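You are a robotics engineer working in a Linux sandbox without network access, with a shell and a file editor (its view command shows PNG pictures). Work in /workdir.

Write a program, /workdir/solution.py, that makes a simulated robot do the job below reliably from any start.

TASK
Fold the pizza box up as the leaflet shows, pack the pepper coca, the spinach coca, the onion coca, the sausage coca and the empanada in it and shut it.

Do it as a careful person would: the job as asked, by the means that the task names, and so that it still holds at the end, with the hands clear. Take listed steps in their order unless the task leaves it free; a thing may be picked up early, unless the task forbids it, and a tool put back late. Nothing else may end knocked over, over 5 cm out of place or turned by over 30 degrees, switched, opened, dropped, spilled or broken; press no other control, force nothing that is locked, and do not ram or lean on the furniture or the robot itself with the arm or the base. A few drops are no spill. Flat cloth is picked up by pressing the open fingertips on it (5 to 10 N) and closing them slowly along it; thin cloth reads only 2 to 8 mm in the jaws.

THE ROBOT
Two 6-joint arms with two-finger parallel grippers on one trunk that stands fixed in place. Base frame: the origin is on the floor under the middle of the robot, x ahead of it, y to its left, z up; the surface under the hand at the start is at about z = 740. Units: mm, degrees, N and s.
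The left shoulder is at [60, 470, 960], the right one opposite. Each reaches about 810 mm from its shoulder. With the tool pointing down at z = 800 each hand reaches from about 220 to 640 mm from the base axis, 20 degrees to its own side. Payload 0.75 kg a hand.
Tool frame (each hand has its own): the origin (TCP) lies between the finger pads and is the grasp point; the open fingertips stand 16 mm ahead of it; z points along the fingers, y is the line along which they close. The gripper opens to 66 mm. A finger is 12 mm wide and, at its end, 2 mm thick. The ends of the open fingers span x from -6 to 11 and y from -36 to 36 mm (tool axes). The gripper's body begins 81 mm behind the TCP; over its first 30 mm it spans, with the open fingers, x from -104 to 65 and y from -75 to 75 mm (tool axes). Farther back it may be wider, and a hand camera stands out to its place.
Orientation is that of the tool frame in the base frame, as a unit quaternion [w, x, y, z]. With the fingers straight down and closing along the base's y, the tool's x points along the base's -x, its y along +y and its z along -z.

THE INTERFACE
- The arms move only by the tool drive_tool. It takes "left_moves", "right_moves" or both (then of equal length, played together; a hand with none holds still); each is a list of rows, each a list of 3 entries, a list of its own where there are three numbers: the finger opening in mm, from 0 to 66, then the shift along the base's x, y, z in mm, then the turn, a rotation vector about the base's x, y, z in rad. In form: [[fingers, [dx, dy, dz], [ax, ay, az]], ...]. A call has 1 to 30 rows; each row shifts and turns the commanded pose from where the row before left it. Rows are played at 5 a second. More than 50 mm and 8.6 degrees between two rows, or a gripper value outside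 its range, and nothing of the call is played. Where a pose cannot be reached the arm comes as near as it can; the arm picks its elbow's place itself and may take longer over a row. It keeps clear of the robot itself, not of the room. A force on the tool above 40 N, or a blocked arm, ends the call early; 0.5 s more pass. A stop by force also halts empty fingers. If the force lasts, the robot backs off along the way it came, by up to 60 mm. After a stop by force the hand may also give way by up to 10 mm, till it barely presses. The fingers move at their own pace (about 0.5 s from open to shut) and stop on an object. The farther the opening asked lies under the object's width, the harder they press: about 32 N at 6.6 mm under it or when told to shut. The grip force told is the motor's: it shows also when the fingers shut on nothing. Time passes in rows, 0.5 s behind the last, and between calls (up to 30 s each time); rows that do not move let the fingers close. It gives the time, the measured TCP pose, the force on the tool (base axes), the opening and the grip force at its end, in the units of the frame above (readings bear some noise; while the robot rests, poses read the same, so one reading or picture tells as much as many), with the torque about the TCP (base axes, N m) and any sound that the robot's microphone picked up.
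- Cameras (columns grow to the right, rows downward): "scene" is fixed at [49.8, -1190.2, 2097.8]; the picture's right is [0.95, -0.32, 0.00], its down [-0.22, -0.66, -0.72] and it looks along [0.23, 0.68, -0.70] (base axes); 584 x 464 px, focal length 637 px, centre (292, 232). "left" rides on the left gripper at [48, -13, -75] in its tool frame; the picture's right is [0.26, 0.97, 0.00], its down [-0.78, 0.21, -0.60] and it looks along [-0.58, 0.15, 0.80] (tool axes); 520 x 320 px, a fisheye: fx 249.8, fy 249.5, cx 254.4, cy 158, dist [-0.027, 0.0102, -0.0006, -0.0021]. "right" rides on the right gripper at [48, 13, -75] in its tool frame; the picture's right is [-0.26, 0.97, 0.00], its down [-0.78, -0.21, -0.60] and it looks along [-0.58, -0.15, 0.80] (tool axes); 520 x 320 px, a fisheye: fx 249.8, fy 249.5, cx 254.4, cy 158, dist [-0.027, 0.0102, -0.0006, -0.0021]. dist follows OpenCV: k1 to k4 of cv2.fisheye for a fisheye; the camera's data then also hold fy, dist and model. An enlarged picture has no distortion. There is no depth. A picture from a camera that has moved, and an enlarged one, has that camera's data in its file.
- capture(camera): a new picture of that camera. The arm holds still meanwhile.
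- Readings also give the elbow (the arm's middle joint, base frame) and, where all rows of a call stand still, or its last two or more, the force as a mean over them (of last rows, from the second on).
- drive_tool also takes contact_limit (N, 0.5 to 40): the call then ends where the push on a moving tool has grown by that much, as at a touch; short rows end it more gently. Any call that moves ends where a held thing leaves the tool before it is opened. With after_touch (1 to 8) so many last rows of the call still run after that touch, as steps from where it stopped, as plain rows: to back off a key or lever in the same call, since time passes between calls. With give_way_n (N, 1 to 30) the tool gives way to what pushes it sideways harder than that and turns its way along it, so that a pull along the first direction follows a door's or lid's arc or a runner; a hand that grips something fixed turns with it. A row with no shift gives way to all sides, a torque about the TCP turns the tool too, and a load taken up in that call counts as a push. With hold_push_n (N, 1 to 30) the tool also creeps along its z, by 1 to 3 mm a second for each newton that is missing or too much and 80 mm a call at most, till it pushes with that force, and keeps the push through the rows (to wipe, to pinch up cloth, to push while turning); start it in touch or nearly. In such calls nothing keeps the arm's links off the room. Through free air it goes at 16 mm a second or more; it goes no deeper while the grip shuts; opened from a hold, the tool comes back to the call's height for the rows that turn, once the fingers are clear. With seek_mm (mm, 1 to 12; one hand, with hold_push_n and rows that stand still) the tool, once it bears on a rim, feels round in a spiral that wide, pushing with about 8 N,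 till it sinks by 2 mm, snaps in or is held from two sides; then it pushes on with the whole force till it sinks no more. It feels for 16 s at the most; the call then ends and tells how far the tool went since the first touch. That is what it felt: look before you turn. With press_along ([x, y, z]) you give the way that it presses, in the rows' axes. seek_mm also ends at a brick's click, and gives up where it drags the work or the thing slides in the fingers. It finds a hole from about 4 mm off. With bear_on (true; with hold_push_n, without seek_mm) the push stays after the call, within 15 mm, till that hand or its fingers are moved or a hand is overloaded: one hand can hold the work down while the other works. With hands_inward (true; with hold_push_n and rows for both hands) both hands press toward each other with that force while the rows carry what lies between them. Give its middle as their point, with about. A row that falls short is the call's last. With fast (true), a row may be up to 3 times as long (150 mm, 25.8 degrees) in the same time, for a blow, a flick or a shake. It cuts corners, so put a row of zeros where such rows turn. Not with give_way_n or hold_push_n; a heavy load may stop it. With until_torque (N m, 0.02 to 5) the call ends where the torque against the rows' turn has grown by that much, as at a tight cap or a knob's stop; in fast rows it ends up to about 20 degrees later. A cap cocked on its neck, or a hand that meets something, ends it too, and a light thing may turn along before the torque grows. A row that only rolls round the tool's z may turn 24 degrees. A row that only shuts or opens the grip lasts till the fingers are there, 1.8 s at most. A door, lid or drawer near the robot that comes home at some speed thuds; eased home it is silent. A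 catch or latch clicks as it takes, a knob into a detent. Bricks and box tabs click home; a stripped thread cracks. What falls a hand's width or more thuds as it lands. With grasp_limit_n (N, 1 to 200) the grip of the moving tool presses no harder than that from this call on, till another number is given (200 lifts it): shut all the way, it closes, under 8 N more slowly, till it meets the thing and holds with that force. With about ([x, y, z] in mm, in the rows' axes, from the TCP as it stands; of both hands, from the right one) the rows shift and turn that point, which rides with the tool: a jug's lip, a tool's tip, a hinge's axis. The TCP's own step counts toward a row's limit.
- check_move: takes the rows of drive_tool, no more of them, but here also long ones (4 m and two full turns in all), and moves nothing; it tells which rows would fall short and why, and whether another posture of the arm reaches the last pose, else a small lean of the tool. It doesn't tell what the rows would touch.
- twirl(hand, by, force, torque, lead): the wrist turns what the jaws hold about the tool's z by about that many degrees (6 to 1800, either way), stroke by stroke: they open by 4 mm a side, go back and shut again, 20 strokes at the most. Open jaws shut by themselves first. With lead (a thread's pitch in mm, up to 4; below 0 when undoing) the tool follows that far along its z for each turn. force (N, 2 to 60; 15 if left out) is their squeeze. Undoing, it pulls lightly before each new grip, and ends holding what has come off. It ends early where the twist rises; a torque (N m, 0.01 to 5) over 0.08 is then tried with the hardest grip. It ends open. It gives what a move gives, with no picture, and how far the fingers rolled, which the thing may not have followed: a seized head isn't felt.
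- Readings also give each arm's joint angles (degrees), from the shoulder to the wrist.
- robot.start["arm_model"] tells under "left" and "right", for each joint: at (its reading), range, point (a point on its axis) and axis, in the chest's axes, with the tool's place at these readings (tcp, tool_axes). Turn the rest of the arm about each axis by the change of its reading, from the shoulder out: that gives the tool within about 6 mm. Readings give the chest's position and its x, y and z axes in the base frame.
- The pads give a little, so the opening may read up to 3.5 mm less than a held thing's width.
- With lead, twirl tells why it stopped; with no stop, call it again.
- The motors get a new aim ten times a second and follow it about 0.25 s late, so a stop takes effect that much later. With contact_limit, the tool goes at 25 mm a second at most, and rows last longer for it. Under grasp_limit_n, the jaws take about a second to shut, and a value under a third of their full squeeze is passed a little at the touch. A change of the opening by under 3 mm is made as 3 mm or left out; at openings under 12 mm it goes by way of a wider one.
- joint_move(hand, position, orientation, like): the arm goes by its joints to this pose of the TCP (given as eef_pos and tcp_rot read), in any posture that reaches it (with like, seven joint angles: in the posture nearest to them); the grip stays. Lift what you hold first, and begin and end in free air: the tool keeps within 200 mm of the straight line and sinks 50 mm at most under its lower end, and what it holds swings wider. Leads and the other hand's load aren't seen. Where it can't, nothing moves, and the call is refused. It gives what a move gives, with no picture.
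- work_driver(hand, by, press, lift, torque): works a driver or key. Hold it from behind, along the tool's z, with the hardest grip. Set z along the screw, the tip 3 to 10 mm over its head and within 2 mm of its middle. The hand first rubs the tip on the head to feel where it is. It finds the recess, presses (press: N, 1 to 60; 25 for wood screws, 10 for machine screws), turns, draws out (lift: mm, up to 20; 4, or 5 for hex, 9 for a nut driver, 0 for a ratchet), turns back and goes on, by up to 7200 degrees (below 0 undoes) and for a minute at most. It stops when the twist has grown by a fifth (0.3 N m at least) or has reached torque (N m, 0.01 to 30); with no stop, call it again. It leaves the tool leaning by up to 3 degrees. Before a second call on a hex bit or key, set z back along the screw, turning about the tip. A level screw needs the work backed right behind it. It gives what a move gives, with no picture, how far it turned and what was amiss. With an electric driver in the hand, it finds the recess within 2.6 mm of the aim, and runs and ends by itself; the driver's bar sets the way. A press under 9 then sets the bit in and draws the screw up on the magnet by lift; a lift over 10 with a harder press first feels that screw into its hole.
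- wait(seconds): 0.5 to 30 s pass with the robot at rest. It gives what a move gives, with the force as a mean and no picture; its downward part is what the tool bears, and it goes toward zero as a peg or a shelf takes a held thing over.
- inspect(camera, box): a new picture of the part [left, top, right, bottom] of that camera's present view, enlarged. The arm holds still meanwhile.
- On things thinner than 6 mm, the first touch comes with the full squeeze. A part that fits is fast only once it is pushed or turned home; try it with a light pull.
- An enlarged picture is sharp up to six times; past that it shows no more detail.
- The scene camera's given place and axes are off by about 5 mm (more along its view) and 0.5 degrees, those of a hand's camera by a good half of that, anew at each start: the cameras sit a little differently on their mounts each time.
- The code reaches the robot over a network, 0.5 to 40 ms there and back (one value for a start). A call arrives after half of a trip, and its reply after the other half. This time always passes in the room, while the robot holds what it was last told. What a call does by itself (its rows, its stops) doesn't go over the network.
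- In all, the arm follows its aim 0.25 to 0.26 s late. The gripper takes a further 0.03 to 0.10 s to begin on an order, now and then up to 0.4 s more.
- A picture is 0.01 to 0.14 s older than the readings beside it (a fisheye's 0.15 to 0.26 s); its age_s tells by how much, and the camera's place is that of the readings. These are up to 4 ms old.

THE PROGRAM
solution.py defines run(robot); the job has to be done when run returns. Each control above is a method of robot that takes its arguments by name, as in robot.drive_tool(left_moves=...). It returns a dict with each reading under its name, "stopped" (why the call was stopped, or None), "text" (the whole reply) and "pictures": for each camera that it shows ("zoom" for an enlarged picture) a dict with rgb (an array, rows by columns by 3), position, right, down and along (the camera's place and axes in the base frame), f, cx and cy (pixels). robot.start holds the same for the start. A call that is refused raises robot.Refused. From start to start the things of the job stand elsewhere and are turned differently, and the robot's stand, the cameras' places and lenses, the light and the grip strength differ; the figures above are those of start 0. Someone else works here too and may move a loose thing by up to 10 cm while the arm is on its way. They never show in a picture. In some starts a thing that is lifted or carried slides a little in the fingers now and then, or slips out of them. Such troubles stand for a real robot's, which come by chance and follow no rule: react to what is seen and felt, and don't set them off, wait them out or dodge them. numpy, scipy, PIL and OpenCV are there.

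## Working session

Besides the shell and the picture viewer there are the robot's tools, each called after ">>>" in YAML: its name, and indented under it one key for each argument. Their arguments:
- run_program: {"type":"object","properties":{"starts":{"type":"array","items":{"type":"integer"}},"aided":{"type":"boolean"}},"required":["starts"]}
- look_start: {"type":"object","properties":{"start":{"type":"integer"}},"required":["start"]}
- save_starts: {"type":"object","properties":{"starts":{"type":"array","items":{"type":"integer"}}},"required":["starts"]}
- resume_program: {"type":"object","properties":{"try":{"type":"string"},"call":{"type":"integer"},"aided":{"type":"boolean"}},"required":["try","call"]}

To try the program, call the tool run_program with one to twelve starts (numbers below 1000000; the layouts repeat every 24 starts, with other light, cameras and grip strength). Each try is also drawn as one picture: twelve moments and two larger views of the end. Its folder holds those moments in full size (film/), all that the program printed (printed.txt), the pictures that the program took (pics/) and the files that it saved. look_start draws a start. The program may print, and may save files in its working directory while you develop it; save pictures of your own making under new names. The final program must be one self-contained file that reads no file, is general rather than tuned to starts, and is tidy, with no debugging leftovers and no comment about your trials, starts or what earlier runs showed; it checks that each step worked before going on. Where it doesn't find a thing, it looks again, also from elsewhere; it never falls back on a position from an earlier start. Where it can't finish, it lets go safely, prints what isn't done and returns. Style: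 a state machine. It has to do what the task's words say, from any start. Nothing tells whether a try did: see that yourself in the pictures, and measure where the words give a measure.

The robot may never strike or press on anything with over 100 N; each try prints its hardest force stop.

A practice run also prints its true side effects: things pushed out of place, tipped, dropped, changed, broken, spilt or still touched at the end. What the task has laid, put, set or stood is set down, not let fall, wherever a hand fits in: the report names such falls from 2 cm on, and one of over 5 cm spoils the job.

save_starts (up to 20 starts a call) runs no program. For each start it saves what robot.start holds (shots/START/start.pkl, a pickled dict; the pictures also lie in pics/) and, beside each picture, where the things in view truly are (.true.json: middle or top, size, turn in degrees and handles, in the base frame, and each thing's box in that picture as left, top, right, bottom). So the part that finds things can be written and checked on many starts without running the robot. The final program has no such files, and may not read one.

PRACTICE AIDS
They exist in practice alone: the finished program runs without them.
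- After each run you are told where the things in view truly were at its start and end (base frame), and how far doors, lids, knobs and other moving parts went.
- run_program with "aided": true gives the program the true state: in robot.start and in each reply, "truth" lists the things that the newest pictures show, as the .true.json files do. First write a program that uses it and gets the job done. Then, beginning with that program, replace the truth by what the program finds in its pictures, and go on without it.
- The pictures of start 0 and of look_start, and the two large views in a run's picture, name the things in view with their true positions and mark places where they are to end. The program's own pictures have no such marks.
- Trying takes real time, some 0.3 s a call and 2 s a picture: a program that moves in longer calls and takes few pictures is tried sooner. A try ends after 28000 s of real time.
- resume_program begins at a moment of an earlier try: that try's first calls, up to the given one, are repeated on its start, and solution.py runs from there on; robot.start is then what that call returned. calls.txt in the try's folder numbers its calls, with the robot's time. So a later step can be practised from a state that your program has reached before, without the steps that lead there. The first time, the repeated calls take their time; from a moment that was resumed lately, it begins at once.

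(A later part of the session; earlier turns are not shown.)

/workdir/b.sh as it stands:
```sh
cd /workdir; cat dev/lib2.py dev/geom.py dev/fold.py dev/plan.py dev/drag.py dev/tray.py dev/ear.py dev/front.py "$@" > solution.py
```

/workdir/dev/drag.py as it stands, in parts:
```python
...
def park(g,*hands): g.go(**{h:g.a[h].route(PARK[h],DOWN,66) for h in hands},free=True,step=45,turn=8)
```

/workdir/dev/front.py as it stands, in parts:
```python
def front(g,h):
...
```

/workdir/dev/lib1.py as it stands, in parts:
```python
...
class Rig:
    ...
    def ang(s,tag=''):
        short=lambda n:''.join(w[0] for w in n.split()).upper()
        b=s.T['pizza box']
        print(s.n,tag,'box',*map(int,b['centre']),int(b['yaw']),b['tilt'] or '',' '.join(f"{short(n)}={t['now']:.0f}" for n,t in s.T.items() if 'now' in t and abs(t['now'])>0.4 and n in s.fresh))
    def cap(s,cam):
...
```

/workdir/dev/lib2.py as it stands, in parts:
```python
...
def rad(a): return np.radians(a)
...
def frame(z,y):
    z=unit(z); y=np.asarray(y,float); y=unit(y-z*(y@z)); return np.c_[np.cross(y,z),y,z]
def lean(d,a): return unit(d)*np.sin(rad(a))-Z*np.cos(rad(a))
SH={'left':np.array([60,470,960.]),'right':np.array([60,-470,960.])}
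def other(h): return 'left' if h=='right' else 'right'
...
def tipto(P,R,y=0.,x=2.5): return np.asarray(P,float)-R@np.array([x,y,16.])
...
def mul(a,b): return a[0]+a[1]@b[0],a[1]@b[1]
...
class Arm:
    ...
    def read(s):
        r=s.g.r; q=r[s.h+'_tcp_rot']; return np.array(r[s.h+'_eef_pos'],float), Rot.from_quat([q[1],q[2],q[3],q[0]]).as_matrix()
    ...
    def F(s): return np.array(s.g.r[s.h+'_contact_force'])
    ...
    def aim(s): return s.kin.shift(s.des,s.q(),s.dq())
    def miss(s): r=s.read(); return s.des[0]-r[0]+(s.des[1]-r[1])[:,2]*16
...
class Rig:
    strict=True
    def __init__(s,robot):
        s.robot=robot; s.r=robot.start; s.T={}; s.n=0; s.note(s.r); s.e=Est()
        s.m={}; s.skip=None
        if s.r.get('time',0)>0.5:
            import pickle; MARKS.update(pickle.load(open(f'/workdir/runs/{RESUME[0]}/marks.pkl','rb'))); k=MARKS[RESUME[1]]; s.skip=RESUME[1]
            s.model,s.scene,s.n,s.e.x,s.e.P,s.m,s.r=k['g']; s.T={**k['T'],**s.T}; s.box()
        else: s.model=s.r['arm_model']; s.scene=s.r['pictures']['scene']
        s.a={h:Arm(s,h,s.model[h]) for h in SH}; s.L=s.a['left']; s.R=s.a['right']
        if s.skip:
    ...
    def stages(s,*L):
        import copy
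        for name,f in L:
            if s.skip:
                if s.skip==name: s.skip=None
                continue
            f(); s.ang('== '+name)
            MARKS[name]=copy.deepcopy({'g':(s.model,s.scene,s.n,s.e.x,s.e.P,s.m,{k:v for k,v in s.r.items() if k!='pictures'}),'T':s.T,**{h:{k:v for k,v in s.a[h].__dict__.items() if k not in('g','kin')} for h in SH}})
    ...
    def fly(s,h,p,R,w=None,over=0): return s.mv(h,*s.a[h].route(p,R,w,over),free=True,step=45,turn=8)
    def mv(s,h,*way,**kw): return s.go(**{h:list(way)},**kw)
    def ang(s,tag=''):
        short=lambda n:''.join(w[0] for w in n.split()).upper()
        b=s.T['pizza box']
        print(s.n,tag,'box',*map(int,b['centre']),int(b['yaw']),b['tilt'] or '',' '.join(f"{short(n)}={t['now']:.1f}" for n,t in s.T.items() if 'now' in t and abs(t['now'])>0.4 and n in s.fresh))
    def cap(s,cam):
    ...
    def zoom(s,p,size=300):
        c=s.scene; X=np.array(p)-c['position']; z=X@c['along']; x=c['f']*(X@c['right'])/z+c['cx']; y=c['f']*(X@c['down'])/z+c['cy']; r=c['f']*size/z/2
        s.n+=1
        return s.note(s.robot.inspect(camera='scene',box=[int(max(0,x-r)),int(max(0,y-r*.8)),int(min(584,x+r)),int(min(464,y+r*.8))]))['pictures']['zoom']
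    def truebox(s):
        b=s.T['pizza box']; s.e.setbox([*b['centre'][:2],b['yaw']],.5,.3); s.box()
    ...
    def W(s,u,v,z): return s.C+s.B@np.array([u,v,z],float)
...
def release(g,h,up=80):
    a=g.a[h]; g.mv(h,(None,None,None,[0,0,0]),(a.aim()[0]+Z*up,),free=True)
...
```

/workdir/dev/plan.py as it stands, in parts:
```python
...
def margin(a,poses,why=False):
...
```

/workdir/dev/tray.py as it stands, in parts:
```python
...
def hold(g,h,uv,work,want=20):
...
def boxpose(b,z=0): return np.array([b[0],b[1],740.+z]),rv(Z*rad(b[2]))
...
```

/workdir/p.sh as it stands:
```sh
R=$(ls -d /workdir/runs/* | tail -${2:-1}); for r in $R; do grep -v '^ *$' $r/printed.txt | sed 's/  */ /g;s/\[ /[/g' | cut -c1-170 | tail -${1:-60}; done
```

>>> resume_program:
  try: "053_start21"
  call: 248
  aided: true

```text
start 21: the program ran to its end; ended at 545 s after 76 calls; force stops 0; side effects: none; picture: runs/054_start21/film.png
truly, at the start (base frame, mm): pizza box middle [376.0, 18.0, 741.0], turned 171.0 degrees; pepper coca middle [400.0, 286.0, 760.0], turned -65.0 degrees; pizza box inside top [376.0, 17.0, 743.0], turned 171.0 degrees; spinach coca middle [473.0, 328.0, 760.0], turned -66.0 degrees; onion coca middle [547.0, 371.0, 760.0], turned -56.0 degrees; sausage coca middle [445.0, -457.0, 760.0], turned 99.0 degrees; empanada middle [361.0, -470.0, 760.0], turned 102.0 degrees; pizza box back wall middle [359.0, -98.0, 741.0], turned to -0.0 degrees (shut 90.0, open 0.0); pizza box lid middle [342.0, -208.0, 741.0], turned to 0.0 degrees (shut 90.0, open 0.0); pizza box right back ear middle [233.0, -78.0, 741.0], turned to 0.0 degrees (shut 90.0, open 0.0); pizza box right lid wing middle [226.0, -194.0, 741.0], turned to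 0.0 degrees (shut 90.0, open 0.0); pizza box right front ear middle [268.0, 153.0, 741.0], turned to -0.0 degrees (shut 90.0, open 0.0); pizza box left back ear middle [485.0, -116.0, 741.0], turned to 0.0 degrees (shut 90.0, open 0.0); pizza box left lid wing middle [458.0, -229.0, 741.0], turned to 0.0 degrees (shut 90.0, open 0.0); pizza box front wall middle [394.0, 134.0, 741.0], turned to -0.0 degrees (shut 90.0, open 0.0); pizza box wall top middle [398.0, 163.0, 741.0], turned to -0.0 degrees (shut 90.0, open 0.0)
truly, at the end (base frame, mm): pizza box middle [368.0, -10.0, 742.0], turned -177.0 degrees; pepper coca middle [405.0, 288.0, 760.0], turned -64.0 degrees; pizza box inside top [368.0, -11.0, 743.0], turned -177.0 degrees; spinach coca middle [477.0, 331.0, 760.0], turned -66.0 degrees; onion coca middle [550.0, 374.0, 760.0], turned -56.0 degrees; sausage coca middle [445.0, -457.0, 760.0], turned 99.0 degrees; empanada middle [361.0, -470.0, 760.0], turned 102.0 degrees; pizza box lid flap middle [387.0, -346.0, 742.0], turned to 0.3 degrees (shut 90.0, open 0.0); serving board middle [403.0, -463.0, 745.0], turned 99.0 degrees; pizza box right lid wing middle [265.0, -249.0, 742.0], turned to 0.4 degrees (shut 90.0, open 0.0); pizza box lid middle [381.0, -239.0, 741.0], turned to 0.0 degrees (shut 90.0, open 0.0); serving board middle [478.0, 332.0, 745.0], turned -59.0 degrees; pizza box inner wall middle [360.0, 135.0, 805.0], turned to 1.4 degrees (shut 90.0, open 0.0); pizza box wall top middle [361.0, 118.0, 782.0], turned to 3.5 degrees (shut 90.0, open 0.0); pizza box left lid wing middle [498.0, -235.0, 742.0], turned to 0.3 degrees (shut 90.0, open 0.0); pizza box right back ear middle [295.0, -104.0, 772.0], turned to 86.8 degrees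 (shut 90.0, open 0.0)
truly, parts that move: pizza box back wall turns from 90 (shut) to 0 (open) degrees: -0 at the start, -2.6 to 0.4 on the way, 0.4 at the end; pizza box lid turns from 90 (shut) to 0 (open) degrees: 0 at the start, 0 to 0.4 on the way, 0 at the end; pizza box right back ear turns from 90 (shut) to 0 (open) degrees: 0 at the start, 0 to 162 on the way, 86.8 at the end; pizza box right lid wing turns from 90 (shut) to 0 (open) degrees: 0 at the start, 0 to 0.4 on the way, 0.4 at the end; pizza box right front ear turns from 90 (shut) to 0 (open) degrees: -0 at the start, -0 to 156.7 on the way, 83.4 at the end; pizza box left back ear turns from 90 (shut) to 0 (open) degrees: 0 at the start, 0 to 162.4 on the way, 87.9 at the end; pizza box left lid wing turns from 90 (shut) to 0 (open) degrees: 0 at the start, 0 to 0.3 on the way, 0.3 at the end; pizza box front wall turns from 90 (shut) to 0 (open) degrees: -0 at the start, -0.2 to 96.6 on the way, 60.4 at the end
=82.5 WT=2.0 IW=-0.7 RS=78.1 LFE=88.1 LS=82.0
321 open box 366 2 741 -176  RFE=83.7 LBE=87.9 FW=68.3 WT=3.4 IW=0.9 RS=78.1 LFE=85.3 LS=82.1
324 == front box 368 -10 742 -177  RBE=86.8 WT=3.5 IW=1.4
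```

```bash
cd /workdir && sh p.sh
```

```text
resync left [57.6 -46. -95.1] [-6.5 46.5 38.3]
250 == fix box 364 16 741 180 RFE=67.5
hold (0, -60, 45, 4.1, 63)
263 right front ear 3.5platform |80 78 s83 w2 m2 |115 115 s82 w2 m2 |158 157 s83 w2 m3 box 364 16 741 180 RBE=78.8 RFE=83.5 LBE=79.5 FW=0.6 RS=82.7
273 left front ear 1.5shoulder |40 40 s85 w2 m1 |80 79 s86 w2 m2 |115 114 s86 w2 m3 |158 157 s86 w2 m3 box 364 17 741 180 RBE=78.7 LBE=79.5 FW=0.6 LFE=81.3 LS=84.2
276 == fears2 box 364 16 742 180 RFE=83.5
hold (0, 60, -45, 4.1, 63)
289 right back ear 2.8platform |80 80 s83 w2 m2 |115 114 s83 w2 m2 |168 162 s83 w2 m3 box 364 16 741 180 RBE=87.2 RFE=83.4 WT=1.1 RS=82.7 LFE=81.3 LS=84.2
298 left back ear -6.3reach |80 80 s84 w2 m3 |115 115 s85 w2 m4 |168 162 s82 w3 m24 box 365 16 741 -180 RBE=87.2 RFE=83.2 LBE=88.1 WT=2.1 LFE=81.1 LS=83.4
301 == bears2 box 366 16 742 -180 RFE=83.2 WT=1.3
front (np.float64(2.540832224864996), 'sing') (-1, -1, -20, np.float64(2.3), 70)
309 lifted IW z 760.0 box 370 16 762 180 9 BW=-0.6 RFE=83.2 LBE=88.1 WT=1.3 LFE=81.1 LS=74.1
311 under box 368 15 741 -180 RFE=83.2 LBE=88.1 FW=3.7 WT=1.9 IW=1.6 LFE=81.1 LS=83.9
312 [-3.1 -6.2 7.1] w60 F[-0.6 3.4 -4.9] box 368 14 741 -180 RFE=83.2 LBE=88.0 FW=26.8 WT=9.9 IW=8.7 LFE=81.1 LS=83.7
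313 [-3.3 -6.4 5.8] w60 F[-4.9 5.5 0.9] box 367 14 742 -179 RFE=86.4 LBE=88.0 FW=74.7 WT=6.3 IW=5.2 RS=81.5 LFE=87.1 LS=83.8
314 [-14.6 -12.2 -1.3] w61 F[-6.6 14.7 12.3] box 367 0 741 -176 RFE=141.9 LBE=88.0 FW=96.6 WT=15.2 IW=7.0 RS=80.0 LFE=148.3 LS=81.0
315 [-1.6 -3.7 4.5] w60 F[-5. 5.6 0.5] box 367 -4 741 -174 RFE=83.5 LBE=88.0 FW=60.4 WT=3.4 IW=1.0 RS=78.2 LFE=82.7 LS=80.6
316 [-0.5 -4.5 6.5] w54 F[-0.5 1.9 2.6] box 368 -4 741 -174 RFE=83.4 LBE=88.0 FW=66.1 WT=4.6 IW=2.2 RS=78.2 LFE=84.3 LS=80.9
317 [-2.4 -2.7 4.4] w33 F[0.1 -0.1 2. ] box 368 -4 741 -175 RFE=84.4 LBE=88.0 FW=70.5 WT=4.7 IW=2.3 RS=78.1 LFE=85.4 LS=81.0
318 [-4.7 4.1 -4.3] w11 F[3.4 -4.8 3.2] box 368 -3 741 -175 RFE=84.7 LBE=87.9 FW=71.7 WT=8.7 IW=4.2 RS=78.1 LFE=85.7 LS=81.2
319 shut w3.0 box 366 2 741 -176 RFE=87.6 LBE=87.9 FW=82.5 WT=2.0 IW=-0.7 RS=78.1 LFE=88.1 LS=82.0
321 open box 366 2 741 -176 RFE=83.7 LBE=87.9 FW=68.3 WT=3.4 IW=0.9 RS=78.1 LFE=85.3 LS=82.1
324 == front box 368 -10 742 -177 RBE=86.8 WT=3.5 IW=1.4
```

```bash
cd /workdir
cat >> dev/front.py <<'E'
def roll(g,h):
    H=other(h); g.truebox(); a=g.a[h]; b=boxpose(g.e.x[24:]); e=lambda t:np.array([-np.cos(rad(t)),np.sin(rad(t))])
    def tool(vz,t,w,f,F=None):
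        R=frame(lean(Y,t),Y*f); return (*mul(b,(tipto([0,vz[0]-91.5,vz[1]],R,f*w/2),R)),w,F)
    def at(fw,top,t,w,f,r=40,N=0):
        n=e(fw+top-90); return tool([0,1.5]+51.2*e(fw)+6.5*e(fw+top/2)+r*e(fw+top)+2*n,t,w,f,-N*b[1]@np.r_[0,n])
    def ways(f): return [[at(30,0,25,0,f),at(45,0,25,0,f),at(60,5,25,0,f,N=1),at(75,14,22,0,f,N=2)],[at(84,28,18,0,f,N=3),at(87,45,14,0,f,N=3)],[at(88,60,10,0,f,N=4),at(88,75,6,0,f,N=4),at(88,90,3,0,f,N=4)],
        [at(88,90,0,w,f,N=4) for w in(12,24,36,48,60,66)],[at(88,105,0,64,f,N=4),at(88,120,0,58,f,N=4),at(88,135,0,48,f,N=4)],[at(89,150,0,34,f,N=2),at(90,165,0,22,f),at(90,180,0,11,f)]]
    m,f=max((margin(a,sum(ways(f),[]),True),f) for f in(1,-1)); W=ways(f); print('roll',m)
    hold(g,H,(0,120),[W[2][-1][:3],W[3][-1][:3],W[-1][-1][:3]],22)
    p,R=W[0][0][:2]; g.fly(h,p-g.V*25+Z*80,R,0); g.mv(h,(p-g.V*25,),free=True)
    for k,part in enumerate(W):
        g.mv(h,*part,step=12,late=k>2); g.ang(f"{a.miss()} w{g.r[h+'_width']:.0f} F{a.F()}")
    g.mv(h,(None,None,0),(None,),(None,)); g.ang(f"shut w{g.r[h+'_width']:.1f}"); g.zoom(g.W(0,-60,30),300)
    g.mv(h,(None,None,50),(None,),(None,)); g.ang('open'); g.mv(h,(a.aim()[0]+Z*80,),free=True); release(g,H,100); park(g,*SH); g.zoom(g.W(0,-60,30),300); g.ang()
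E
cat > dev/e26.py <<'E'
def main(g,robot):
    g.stages(('front',0),('roll',lambda:roll(g,'left')))
    print(' '*700)
RESUME=('054_start21','front')
E
sh b.sh dev/e26.py
```

```text
(no output)
```

>>> resume_program:
  try: "054_start21"
  call: 324
  aided: true

```text
start 21: the program ran to its end; ended at 566 s after 12 calls; force stops 1, the hardest at 40 N; side effects: coca box inner is still touched; coca box back is still touched; picture: runs/055_start21/film.png
truly, at the start (base frame, mm): pizza box middle [376.0, 18.0, 741.0], turned 171.0 degrees; pepper coca middle [400.0, 286.0, 760.0], turned -65.0 degrees; pizza box inside top [376.0, 17.0, 743.0], turned 171.0 degrees; spinach coca middle [473.0, 328.0, 760.0], turned -66.0 degrees; onion coca middle [547.0, 371.0, 760.0], turned -56.0 degrees; sausage coca middle [445.0, -457.0, 760.0], turned 99.0 degrees; empanada middle [361.0, -470.0, 760.0], turned 102.0 degrees; pizza box back wall middle [359.0, -98.0, 741.0], turned to -0.0 degrees (shut 90.0, open 0.0); pizza box lid middle [342.0, -208.0, 741.0], turned to 0.0 degrees (shut 90.0, open 0.0); pizza box right back ear middle [233.0, -78.0, 741.0], turned to 0.0 degrees (shut 90.0, open 0.0); pizza box right lid wing middle [226.0, -194.0, 741.0], turned to 0.0 degrees (shut 90.0, open 0.0); pizza box right front ear middle [268.0, 153.0, 741.0], turned to -0.0 degrees (shut 90.0, open 0.0); pizza box left back ear middle [485.0, -116.0, 741.0], turned to 0.0 degrees (shut 90.0, open 0.0); pizza box left lid wing middle [458.0, -229.0, 741.0], turned to 0.0 degrees (shut 90.0, open 0.0); pizza box front wall middle [394.0, 134.0, 741.0], turned to -0.0 degrees (shut 90.0, open 0.0); pizza box wall top middle [398.0, 163.0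, 741.0], turned to -0.0 degrees (shut 90.0, open 0.0)
truly, at the end (base frame, mm): pizza box middle [368.0, -10.0, 741.0], turned -177.0 degrees; pepper coca middle [405.0, 288.0, 760.0], turned -64.0 degrees; pizza box inside top [368.0, -11.0, 743.0], turned -177.0 degrees; spinach coca middle [477.0, 331.0, 760.0], turned -66.0 degrees; onion coca middle [550.0, 374.0, 760.0], turned -56.0 degrees; sausage coca middle [445.0, -457.0, 760.0], turned 99.0 degrees; empanada middle [361.0, -470.0, 760.0], turned 102.0 degrees; pizza box back wall middle [375.0, -127.0, 741.0], turned to 0.0 degrees (shut 90.0, open 0.0); pizza box inner wall middle [365.0, 49.0, 794.0], turned to 35.2 degrees (shut 90.0, open 0.0); pizza box wall top middle [363.0, 77.0, 794.0], turned to 57.3 degrees (shut 90.0, open 0.0); pizza box front wall middle [363.0, 81.0, 767.0], turned to 92.0 degrees (shut 90.0, open 0.0); pizza box left back ear middle [448.0, -94.0, 769.0], turned to 87.9 degrees (shut 90.0, open 0.0); pizza box right back ear middle [298.0, -104.0, 769.0], turned to 86.8 degrees (shut 90.0, open 0.0); pizza box left front ear middle [442.0, 68.0, 769.0], turned to 120.0 degrees (shut 90.0, open 0.0); pizza box right front ear middle [286.0, 59.0, 769.0], turned to 119.8 degrees (shut 90.0, open 0.0); pizza box lid middle [381.0, -239.0, 741.0], turned to -0.0 degrees (shut 90.0, open 0.0)
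truly, parts that move: pizza box back wall turns from 90 (shut) to 0 (open) degrees: -0 at the start, -2.6 to 0.9 on the way, 0 at the end; pizza box lid turns from 90 (shut) to 0 (open) degrees: 0 at the start, 0 to 0.4 on the way, -0 at the end; pizza box right back ear turns from 90 (shut) to 0 (open) degrees: 0 at the start, 0 to 162 on the way, 86.8 at the end; pizza box right lid wing turns from 90 (shut) to 0 (open) degrees: 0 at the start, 0 to 0.4 on the way, 0.4 at the end; pizza box right front ear turns from 90 (shut) to 0 (open) degrees: -0 at the start, -0 to 156.7 on the way, 119.8 at the end; pizza box left back ear turns from 90 (shut) to 0 (open) degrees: 0 at the start, 0 to 162.4 on the way, 87.9 at the end; pizza box left lid wing turns from 90 (shut) to 0 (open) degrees: 0 at the start, 0 to 0.3 on the way, 0.3 at the end; pizza box front wall turns from 90 (shut) to 0 (open) degrees: -0 at the start, -0.2 to 96.6 on the way, 92 at the end
roll (np.float64(2.190369223502631), 'sing')
hold (0, -60, 45, 4.2, 64)
331 [2.7 2.5 1.3] w0 F[-2.1  4.5  1.1] box 368 -10 743 -177 1 BW=0.9 RBE=86.8 RFE=86.7 LBE=87.9 FW=79.0 WT=5.0 IW=2.4 LFE=87.4
332 [ 3.5 -1.4  3.7] w0 F[-4.3  8.5  2.4] box 368 -10 741 -177  RBE=86.8 RFE=109.3 LBE=87.9 FW=94.0 WT=20.2 IW=12.7 LFE=121.2
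333 [ 3.5 -2.  -2.3] w0 F[-8.9 11.5 15. ] box 368 -10 741 -177  RBE=86.8 RFE=116.7 LBE=87.9 FW=94.1 WT=59.2 IW=16.8 LFE=118.9
334 [ 0.7  2.5 -1.2] w66 F[ 6.1 -8.4  4.7] box 368 -10 741 -177  RBE=86.8 RFE=119.5 LBE=87.9 FW=93.3 WT=61.7 IW=18.0 LFE=120.0
335 [ -0.6   9.8 -24.7] w48 F[-8.7  4.7 32.9] box 368 -10 741 -177  RBE=86.8 RFE=119.9 LBE=87.9 FW=92.2 WT=56.7 IW=35.4 LFE=120.1
!! 336 left row 3 (left hand): the force on the tool passed its limit a
```

```bash
cd /workdir && sh p.sh
```

```text
roll (np.float64(2.190369223502631), 'sing')
hold (0, -60, 45, 4.2, 64)
331 [2.7 2.5 1.3] w0 F[-2.1 4.5 1.1] box 368 -10 743 -177 1 BW=0.9 RBE=86.8 RFE=86.7 LBE=87.9 FW=79.0 WT=5.0 IW=2.4 LFE=87.4
332 [3.5 -1.4 3.7] w0 F[-4.3 8.5 2.4] box 368 -10 741 -177 RBE=86.8 RFE=109.3 LBE=87.9 FW=94.0 WT=20.2 IW=12.7 LFE=121.2
333 [3.5 -2. -2.3] w0 F[-8.9 11.5 15. ] box 368 -10 741 -177 RBE=86.8 RFE=116.7 LBE=87.9 FW=94.1 WT=59.2 IW=16.8 LFE=118.9
334 [0.7 2.5 -1.2] w66 F[6.1 -8.4 4.7] box 368 -10 741 -177 RBE=86.8 RFE=119.5 LBE=87.9 FW=93.3 WT=61.7 IW=18.0 LFE=120.0
335 [-0.6 9.8 -24.7] w48 F[-8.7 4.7 32.9] box 368 -10 741 -177 RBE=86.8 RFE=119.9 LBE=87.9 FW=92.2 WT=56.7 IW=35.4 LFE=120.1
!! 336 left row 3 (left hand): the force on the tool passed its limit a
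```

```bash
cd /workdir
python3 - <<'E'
s=open('dev/front.py').read()
a=s.index("    def ways(f): return [[at(30"); b=s.index("    m,f=max((margin(a,sum(ways(f),[]),True),f) for f in(1,-1)); W=")
s=s[:a]+'''    def two(fw,top,r,s,f,N=0,sq=0):
        n=e(fw+top-90); I=[0,1.5]+51.2*e(fw)+6.5*e(fw+top/2)+r*e(fw+top)+1.5*n; O=[0,1.5]+s*e(fw)+1.5*e(fw-90); D=I-O
        p,R,w,F=tool(I,np.degrees(np.arctan2(D[1],D[0])),np.linalg.norm(D),f,-N*Z); return p,R,max(w-sq,0),F
    def ways(f): return [[at(30,0,30,0,f),at(45,0,30,0,f),at(58,5,30,0,f),at(68,14,30,0,f,N=1)],[at(74,28,30,0,f,N=1),at(76,45,30,0,f,N=2)],[at(77,60,30,0,f,N=2),at(78,75,30,0,f,N=2),at(78,90,30,0,f,N=3)],
        [at(78,90,30,w,f,N=3) for w in(12,24,36,48,60)],[two(78,100,40,32,f,3),two(80,112,41,28,f,3)],[two(83,125,42,22,f,3),two(86,138,43,18,f,3,2)],[two(88,150,43,14,f,2,3),two(90,165,43,11,f,1,3),two(90,180,43,9,f,0,3)]]
'''+s[b:]
s=s.replace("[W[2][-1][:3],W[3][-1][:3],W[-1][-1][:3]]","[W[2][-1][:3],W[4][-1][:3],W[-1][-1][:3]]")
open('dev/front.py','w').write(s)
s=open('dev/lib2.py').read()
s=s.replace("if 'now' in t and abs(t['now'])>0.4 and n in s.fresh))","if 'now' in t and abs(t['now'])>1.4 and n in s.fresh and not any(k in n for k in s.mute)))").replace("{t['now']:.1f}","{t['now']:.0f}").replace("    strict=True\n","    strict=True; mute=()\n")
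open('dev/lib2.py','w').write(s)
E
sed -i "s/^def main(g,robot):/def main(g,robot):\n    g.mute=('back ear',)/" dev/e26.py; sh b.sh dev/e26.py
```

```text
(no output)
```

>>> resume_program:
  try: "054_start21"
  call: 324
  aided: true

```text
start 21: the program ran to its end; ended at 564 s after 11 calls; force stops 1, the hardest at 44 N; side effects: coca box inner is still touched; coca box back is still touched; picture: runs/056_start21/film.png
truly, at the start (base frame, mm): pizza box middle [376.0, 18.0, 741.0], turned 171.0 degrees; pepper coca middle [400.0, 286.0, 760.0], turned -65.0 degrees; pizza box inside top [376.0, 17.0, 743.0], turned 171.0 degrees; spinach coca middle [473.0, 328.0, 760.0], turned -66.0 degrees; onion coca middle [547.0, 371.0, 760.0], turned -56.0 degrees; sausage coca middle [445.0, -457.0, 760.0], turned 99.0 degrees; empanada middle [361.0, -470.0, 760.0], turned 102.0 degrees; pizza box back wall middle [359.0, -98.0, 741.0], turned to -0.0 degrees (shut 90.0, open 0.0); pizza box lid middle [342.0, -208.0, 741.0], turned to 0.0 degrees (shut 90.0, open 0.0); pizza box right back ear middle [233.0, -78.0, 741.0], turned to 0.0 degrees (shut 90.0, open 0.0); pizza box right lid wing middle [226.0, -194.0, 741.0], turned to 0.0 degrees (shut 90.0, open 0.0); pizza box right front ear middle [268.0, 153.0, 741.0], turned to -0.0 degrees (shut 90.0, open 0.0); pizza box left back ear middle [485.0, -116.0, 741.0], turned to 0.0 degrees (shut 90.0, open 0.0); pizza box left lid wing middle [458.0, -229.0, 741.0], turned to 0.0 degrees (shut 90.0, open 0.0); pizza box front wall middle [394.0, 134.0, 741.0], turned to -0.0 degrees (shut 90.0, open 0.0); pizza box wall top middle [398.0, 163.0, 741.0], turned to -0.0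 degrees (shut 90.0, open 0.0)
truly, at the end (base frame, mm): pizza box middle [371.0, -11.0, 741.0], turned -177.0 degrees; pepper coca middle [405.0, 288.0, 760.0], turned -64.0 degrees; pizza box inside top [371.0, -13.0, 743.0], turned -177.0 degrees; onion coca middle [550.0, 374.0, 760.0], turned -56.0 degrees; sausage coca middle [445.0, -457.0, 760.0], turned 99.0 degrees; empanada middle [361.0, -470.0, 760.0], turned 102.0 degrees; pizza box back wall middle [376.0, -128.0, 741.0], turned to 0.0 degrees (shut 90.0, open 0.0); pizza box inner wall middle [366.0, 87.0, 789.0], turned to 2.8 degrees (shut 90.0, open 0.0); pizza box wall top middle [365.0, 113.0, 779.0], turned to 112.2 degrees (shut 90.0, open 0.0); pizza box front wall middle [365.0, 99.0, 759.0], turned to 44.5 degrees (shut 90.0, open 0.0); pizza box left back ear middle [448.0, -97.0, 767.0], turned to 87.8 degrees (shut 90.0, open 0.0); pizza box right back ear middle [302.0, -104.0, 767.0], turned to 86.8 degrees (shut 90.0, open 0.0); pizza box left front ear middle [439.0, 78.0, 767.0], turned to 95.3 degrees (shut 90.0, open 0.0); pizza box right front ear middle [294.0, 71.0, 767.0], turned to 95.7 degrees (shut 90.0, open 0.0); pizza box lid middle [381.0, -240.0, 741.0], turned to 0.0 degrees (shut 90.0, open 0.0); pizza box left side middle [472.0, -6.0, 767.0], turned to 90.0 degrees (shut 90.0, open 0.0)
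truly, parts that move: pizza box back wall turns from 90 (shut) to 0 (open) degrees: -0 at the start, -0 to 0.8 on the way, 0 at the end; pizza box lid turns from 90 (shut) to 0 (open) degrees: 0 at the start, 0 to 0 on the way, 0 at the end; pizza box right back ear turns from 90 (shut) to 0 (open) degrees: 0 at the start, 0 to 86.8 on the way, 86.8 at the end; pizza box right lid wing turns from 90 (shut) to 0 (open) degrees: 0 at the start, 0 to 0.4 on the way, 0.4 at the end; pizza box right front ear turns from 90 (shut) to 0 (open) degrees: -0 at the start, -0 to 128.1 on the way, 95.7 at the end; pizza box left back ear turns from 90 (shut) to 0 (open) degrees: 0 at the start, 0 to 87.9 on the way, 87.8 at the end; pizza box left lid wing turns from 90 (shut) to 0 (open) degrees: 0 at the start, 0 to 0.3 on the way, 0.3 at the end; pizza box front wall turns from 90 (shut) to 0 (open) degrees: -0 at the start, -0 to 96.3 on the way, 44.5 at the end
roll (np.float64(1.9258052552492675), 'sing')
hold (0, -60, 45, 4.2, 61)
331 [1.3 0.9 1.1] w0 F[-3.7  4.3  1.3] box 368 -9 743 -177 1 RFE=85 FW=72 WT=4 IW=2 LFE=86
332 [ 0.7 -0.6  4.1] w0 F[-4.8  7.4  2. ] box 368 -9 741 -177  RFE=92 FW=91 WT=9 IW=5 LFE=92 LS=82
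333 [-1.7 -0.5 -0.6] w0 F[-2.1  3.9  7.5] box 368 -9 741 -177  RFE=128 FW=96 WT=47 IW=12 LFE=124 LS=76
334 [ -1.3   2.9 -13.6] w60 F[-1.7  2.5 12. ] box 368 -9 741 -177  RFE=82 FW=44 WT=102 IW=7 LFE=82 LS=85
!! 335 left row 3 (left hand): the force on the tool passed its limit a
```

```bash
cd /workdir && sh p.sh
```

```text
roll (np.float64(1.9258052552492675), 'sing')
hold (0, -60, 45, 4.2, 61)
331 [1.3 0.9 1.1] w0 F[-3.7 4.3 1.3] box 368 -9 743 -177 1 RFE=85 FW=72 WT=4 IW=2 LFE=86
332 [0.7 -0.6 4.1] w0 F[-4.8 7.4 2. ] box 368 -9 741 -177 RFE=92 FW=91 WT=9 IW=5 LFE=92 LS=82
333 [-1.7 -0.5 -0.6] w0 F[-2.1 3.9 7.5] box 368 -9 741 -177 RFE=128 FW=96 WT=47 IW=12 LFE=124 LS=76
334 [-1.3 2.9 -13.6] w60 F[-1.7 2.5 12. ] box 368 -9 741 -177 RFE=82 FW=44 WT=102 IW=7 LFE=82 LS=85
!! 335 left row 3 (left hand): the force on the tool passed its limit a
```

```bash
cd /workdir; ls dev runs | tail -120; wc -l dev/*.py
```

```text
dev:
an1.py
an2.py
an3.py
an4.py
an5.py
cal1.pkl
cal1.py
cal2.py
cal3.py
cal4.py
cal5.py
drag.py
e1.py
e10.py
e11.py
e12.py
e13.py
e14.py
e15.py
e16.py
e17.py
e18.py
e19.py
e2.py
e20.py
e21.py
e22.py
e23.py
e24.py
e25.py
e26.py
e3.py
e4.py
e5.py
e6.py
e7.py
e8.py
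e9.py
ear.py
fake.py
fold.py
fr.py
front.py
geom.py
lay.py
lg.py
lib0.py
lib1.py
lib2.py
plan.py
rect.npy
t1.py
tray.py
vis0.py

runs:
003_start1
004_start1
005_start6
006_start21
007_start1
008_start1
009_start1
010_start21
010_start3
011_start3
012_start12
013_start3
014_start3
015_start3
016_start21
016_start3
017_start3
018_start3
019_start0
020_start0
021_start0
022_start0
023_start0
024_start0
025_start21
026_start21
027_start21
028_start21
029_start21
030_start21
031_start21
032_start21
033_start21
034_start0
034_start21
035_start21
036_start21
037_start21
038_start21
039_start21
040_start21
041_start21
042_start21
043_start21
044_start21
045_start21
046_start21
047_start21
048_start21
049_start21
050_start21
051_start21
052_start21
053_start21
054_start21
055_start21
056_start21
    23 dev/an1.py
    18 dev/an2.py
    18 dev/an3.py
    21 dev/an4.py
    12 dev/an5.py
    14 dev/cal1.py
    20 dev/cal2.py
    14 dev/cal3.py
    35 dev/cal4.py
    46 dev/cal5.py
    27 dev/drag.py
    25 dev/e1.py
    22 dev/e10.py
    48 dev/e11.py
    37 dev/e12.py
     8 dev/e13.py
    26 dev/e14.py
    19 dev/e15.py
    13 dev/e16.py
    25 dev/e17.py
    23 dev/e18.py
    27 dev/e19.py
    23 dev/e2.py
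    24 dev/e20.py
     5 dev/e21.py
    22 dev/e22.py
    32 dev/e23.py
    29 dev/e24.py
     6 dev/e25.py
     5 dev/e26.py
    28 dev/e3.py
    27 dev/e4.py
    12 dev/e5.py
    21 dev/e6.py
    21 dev/e7.py
    10 dev/e8.py
    19 dev/e9.py
    22 dev/ear.py
    43 dev/fake.py
    87 dev/fold.py
    18 dev/fr.py
    42 dev/front.py
    26 dev/geom.py
    22 dev/lay.py
     9 dev/lg.py
   135 dev/lib0.py
   155 dev/lib1.py
   298 dev/lib2.py
    25 dev/plan.py
     7 dev/t1.py
    30 dev/tray.py
    70 dev/vis0.py
  1794 total
```

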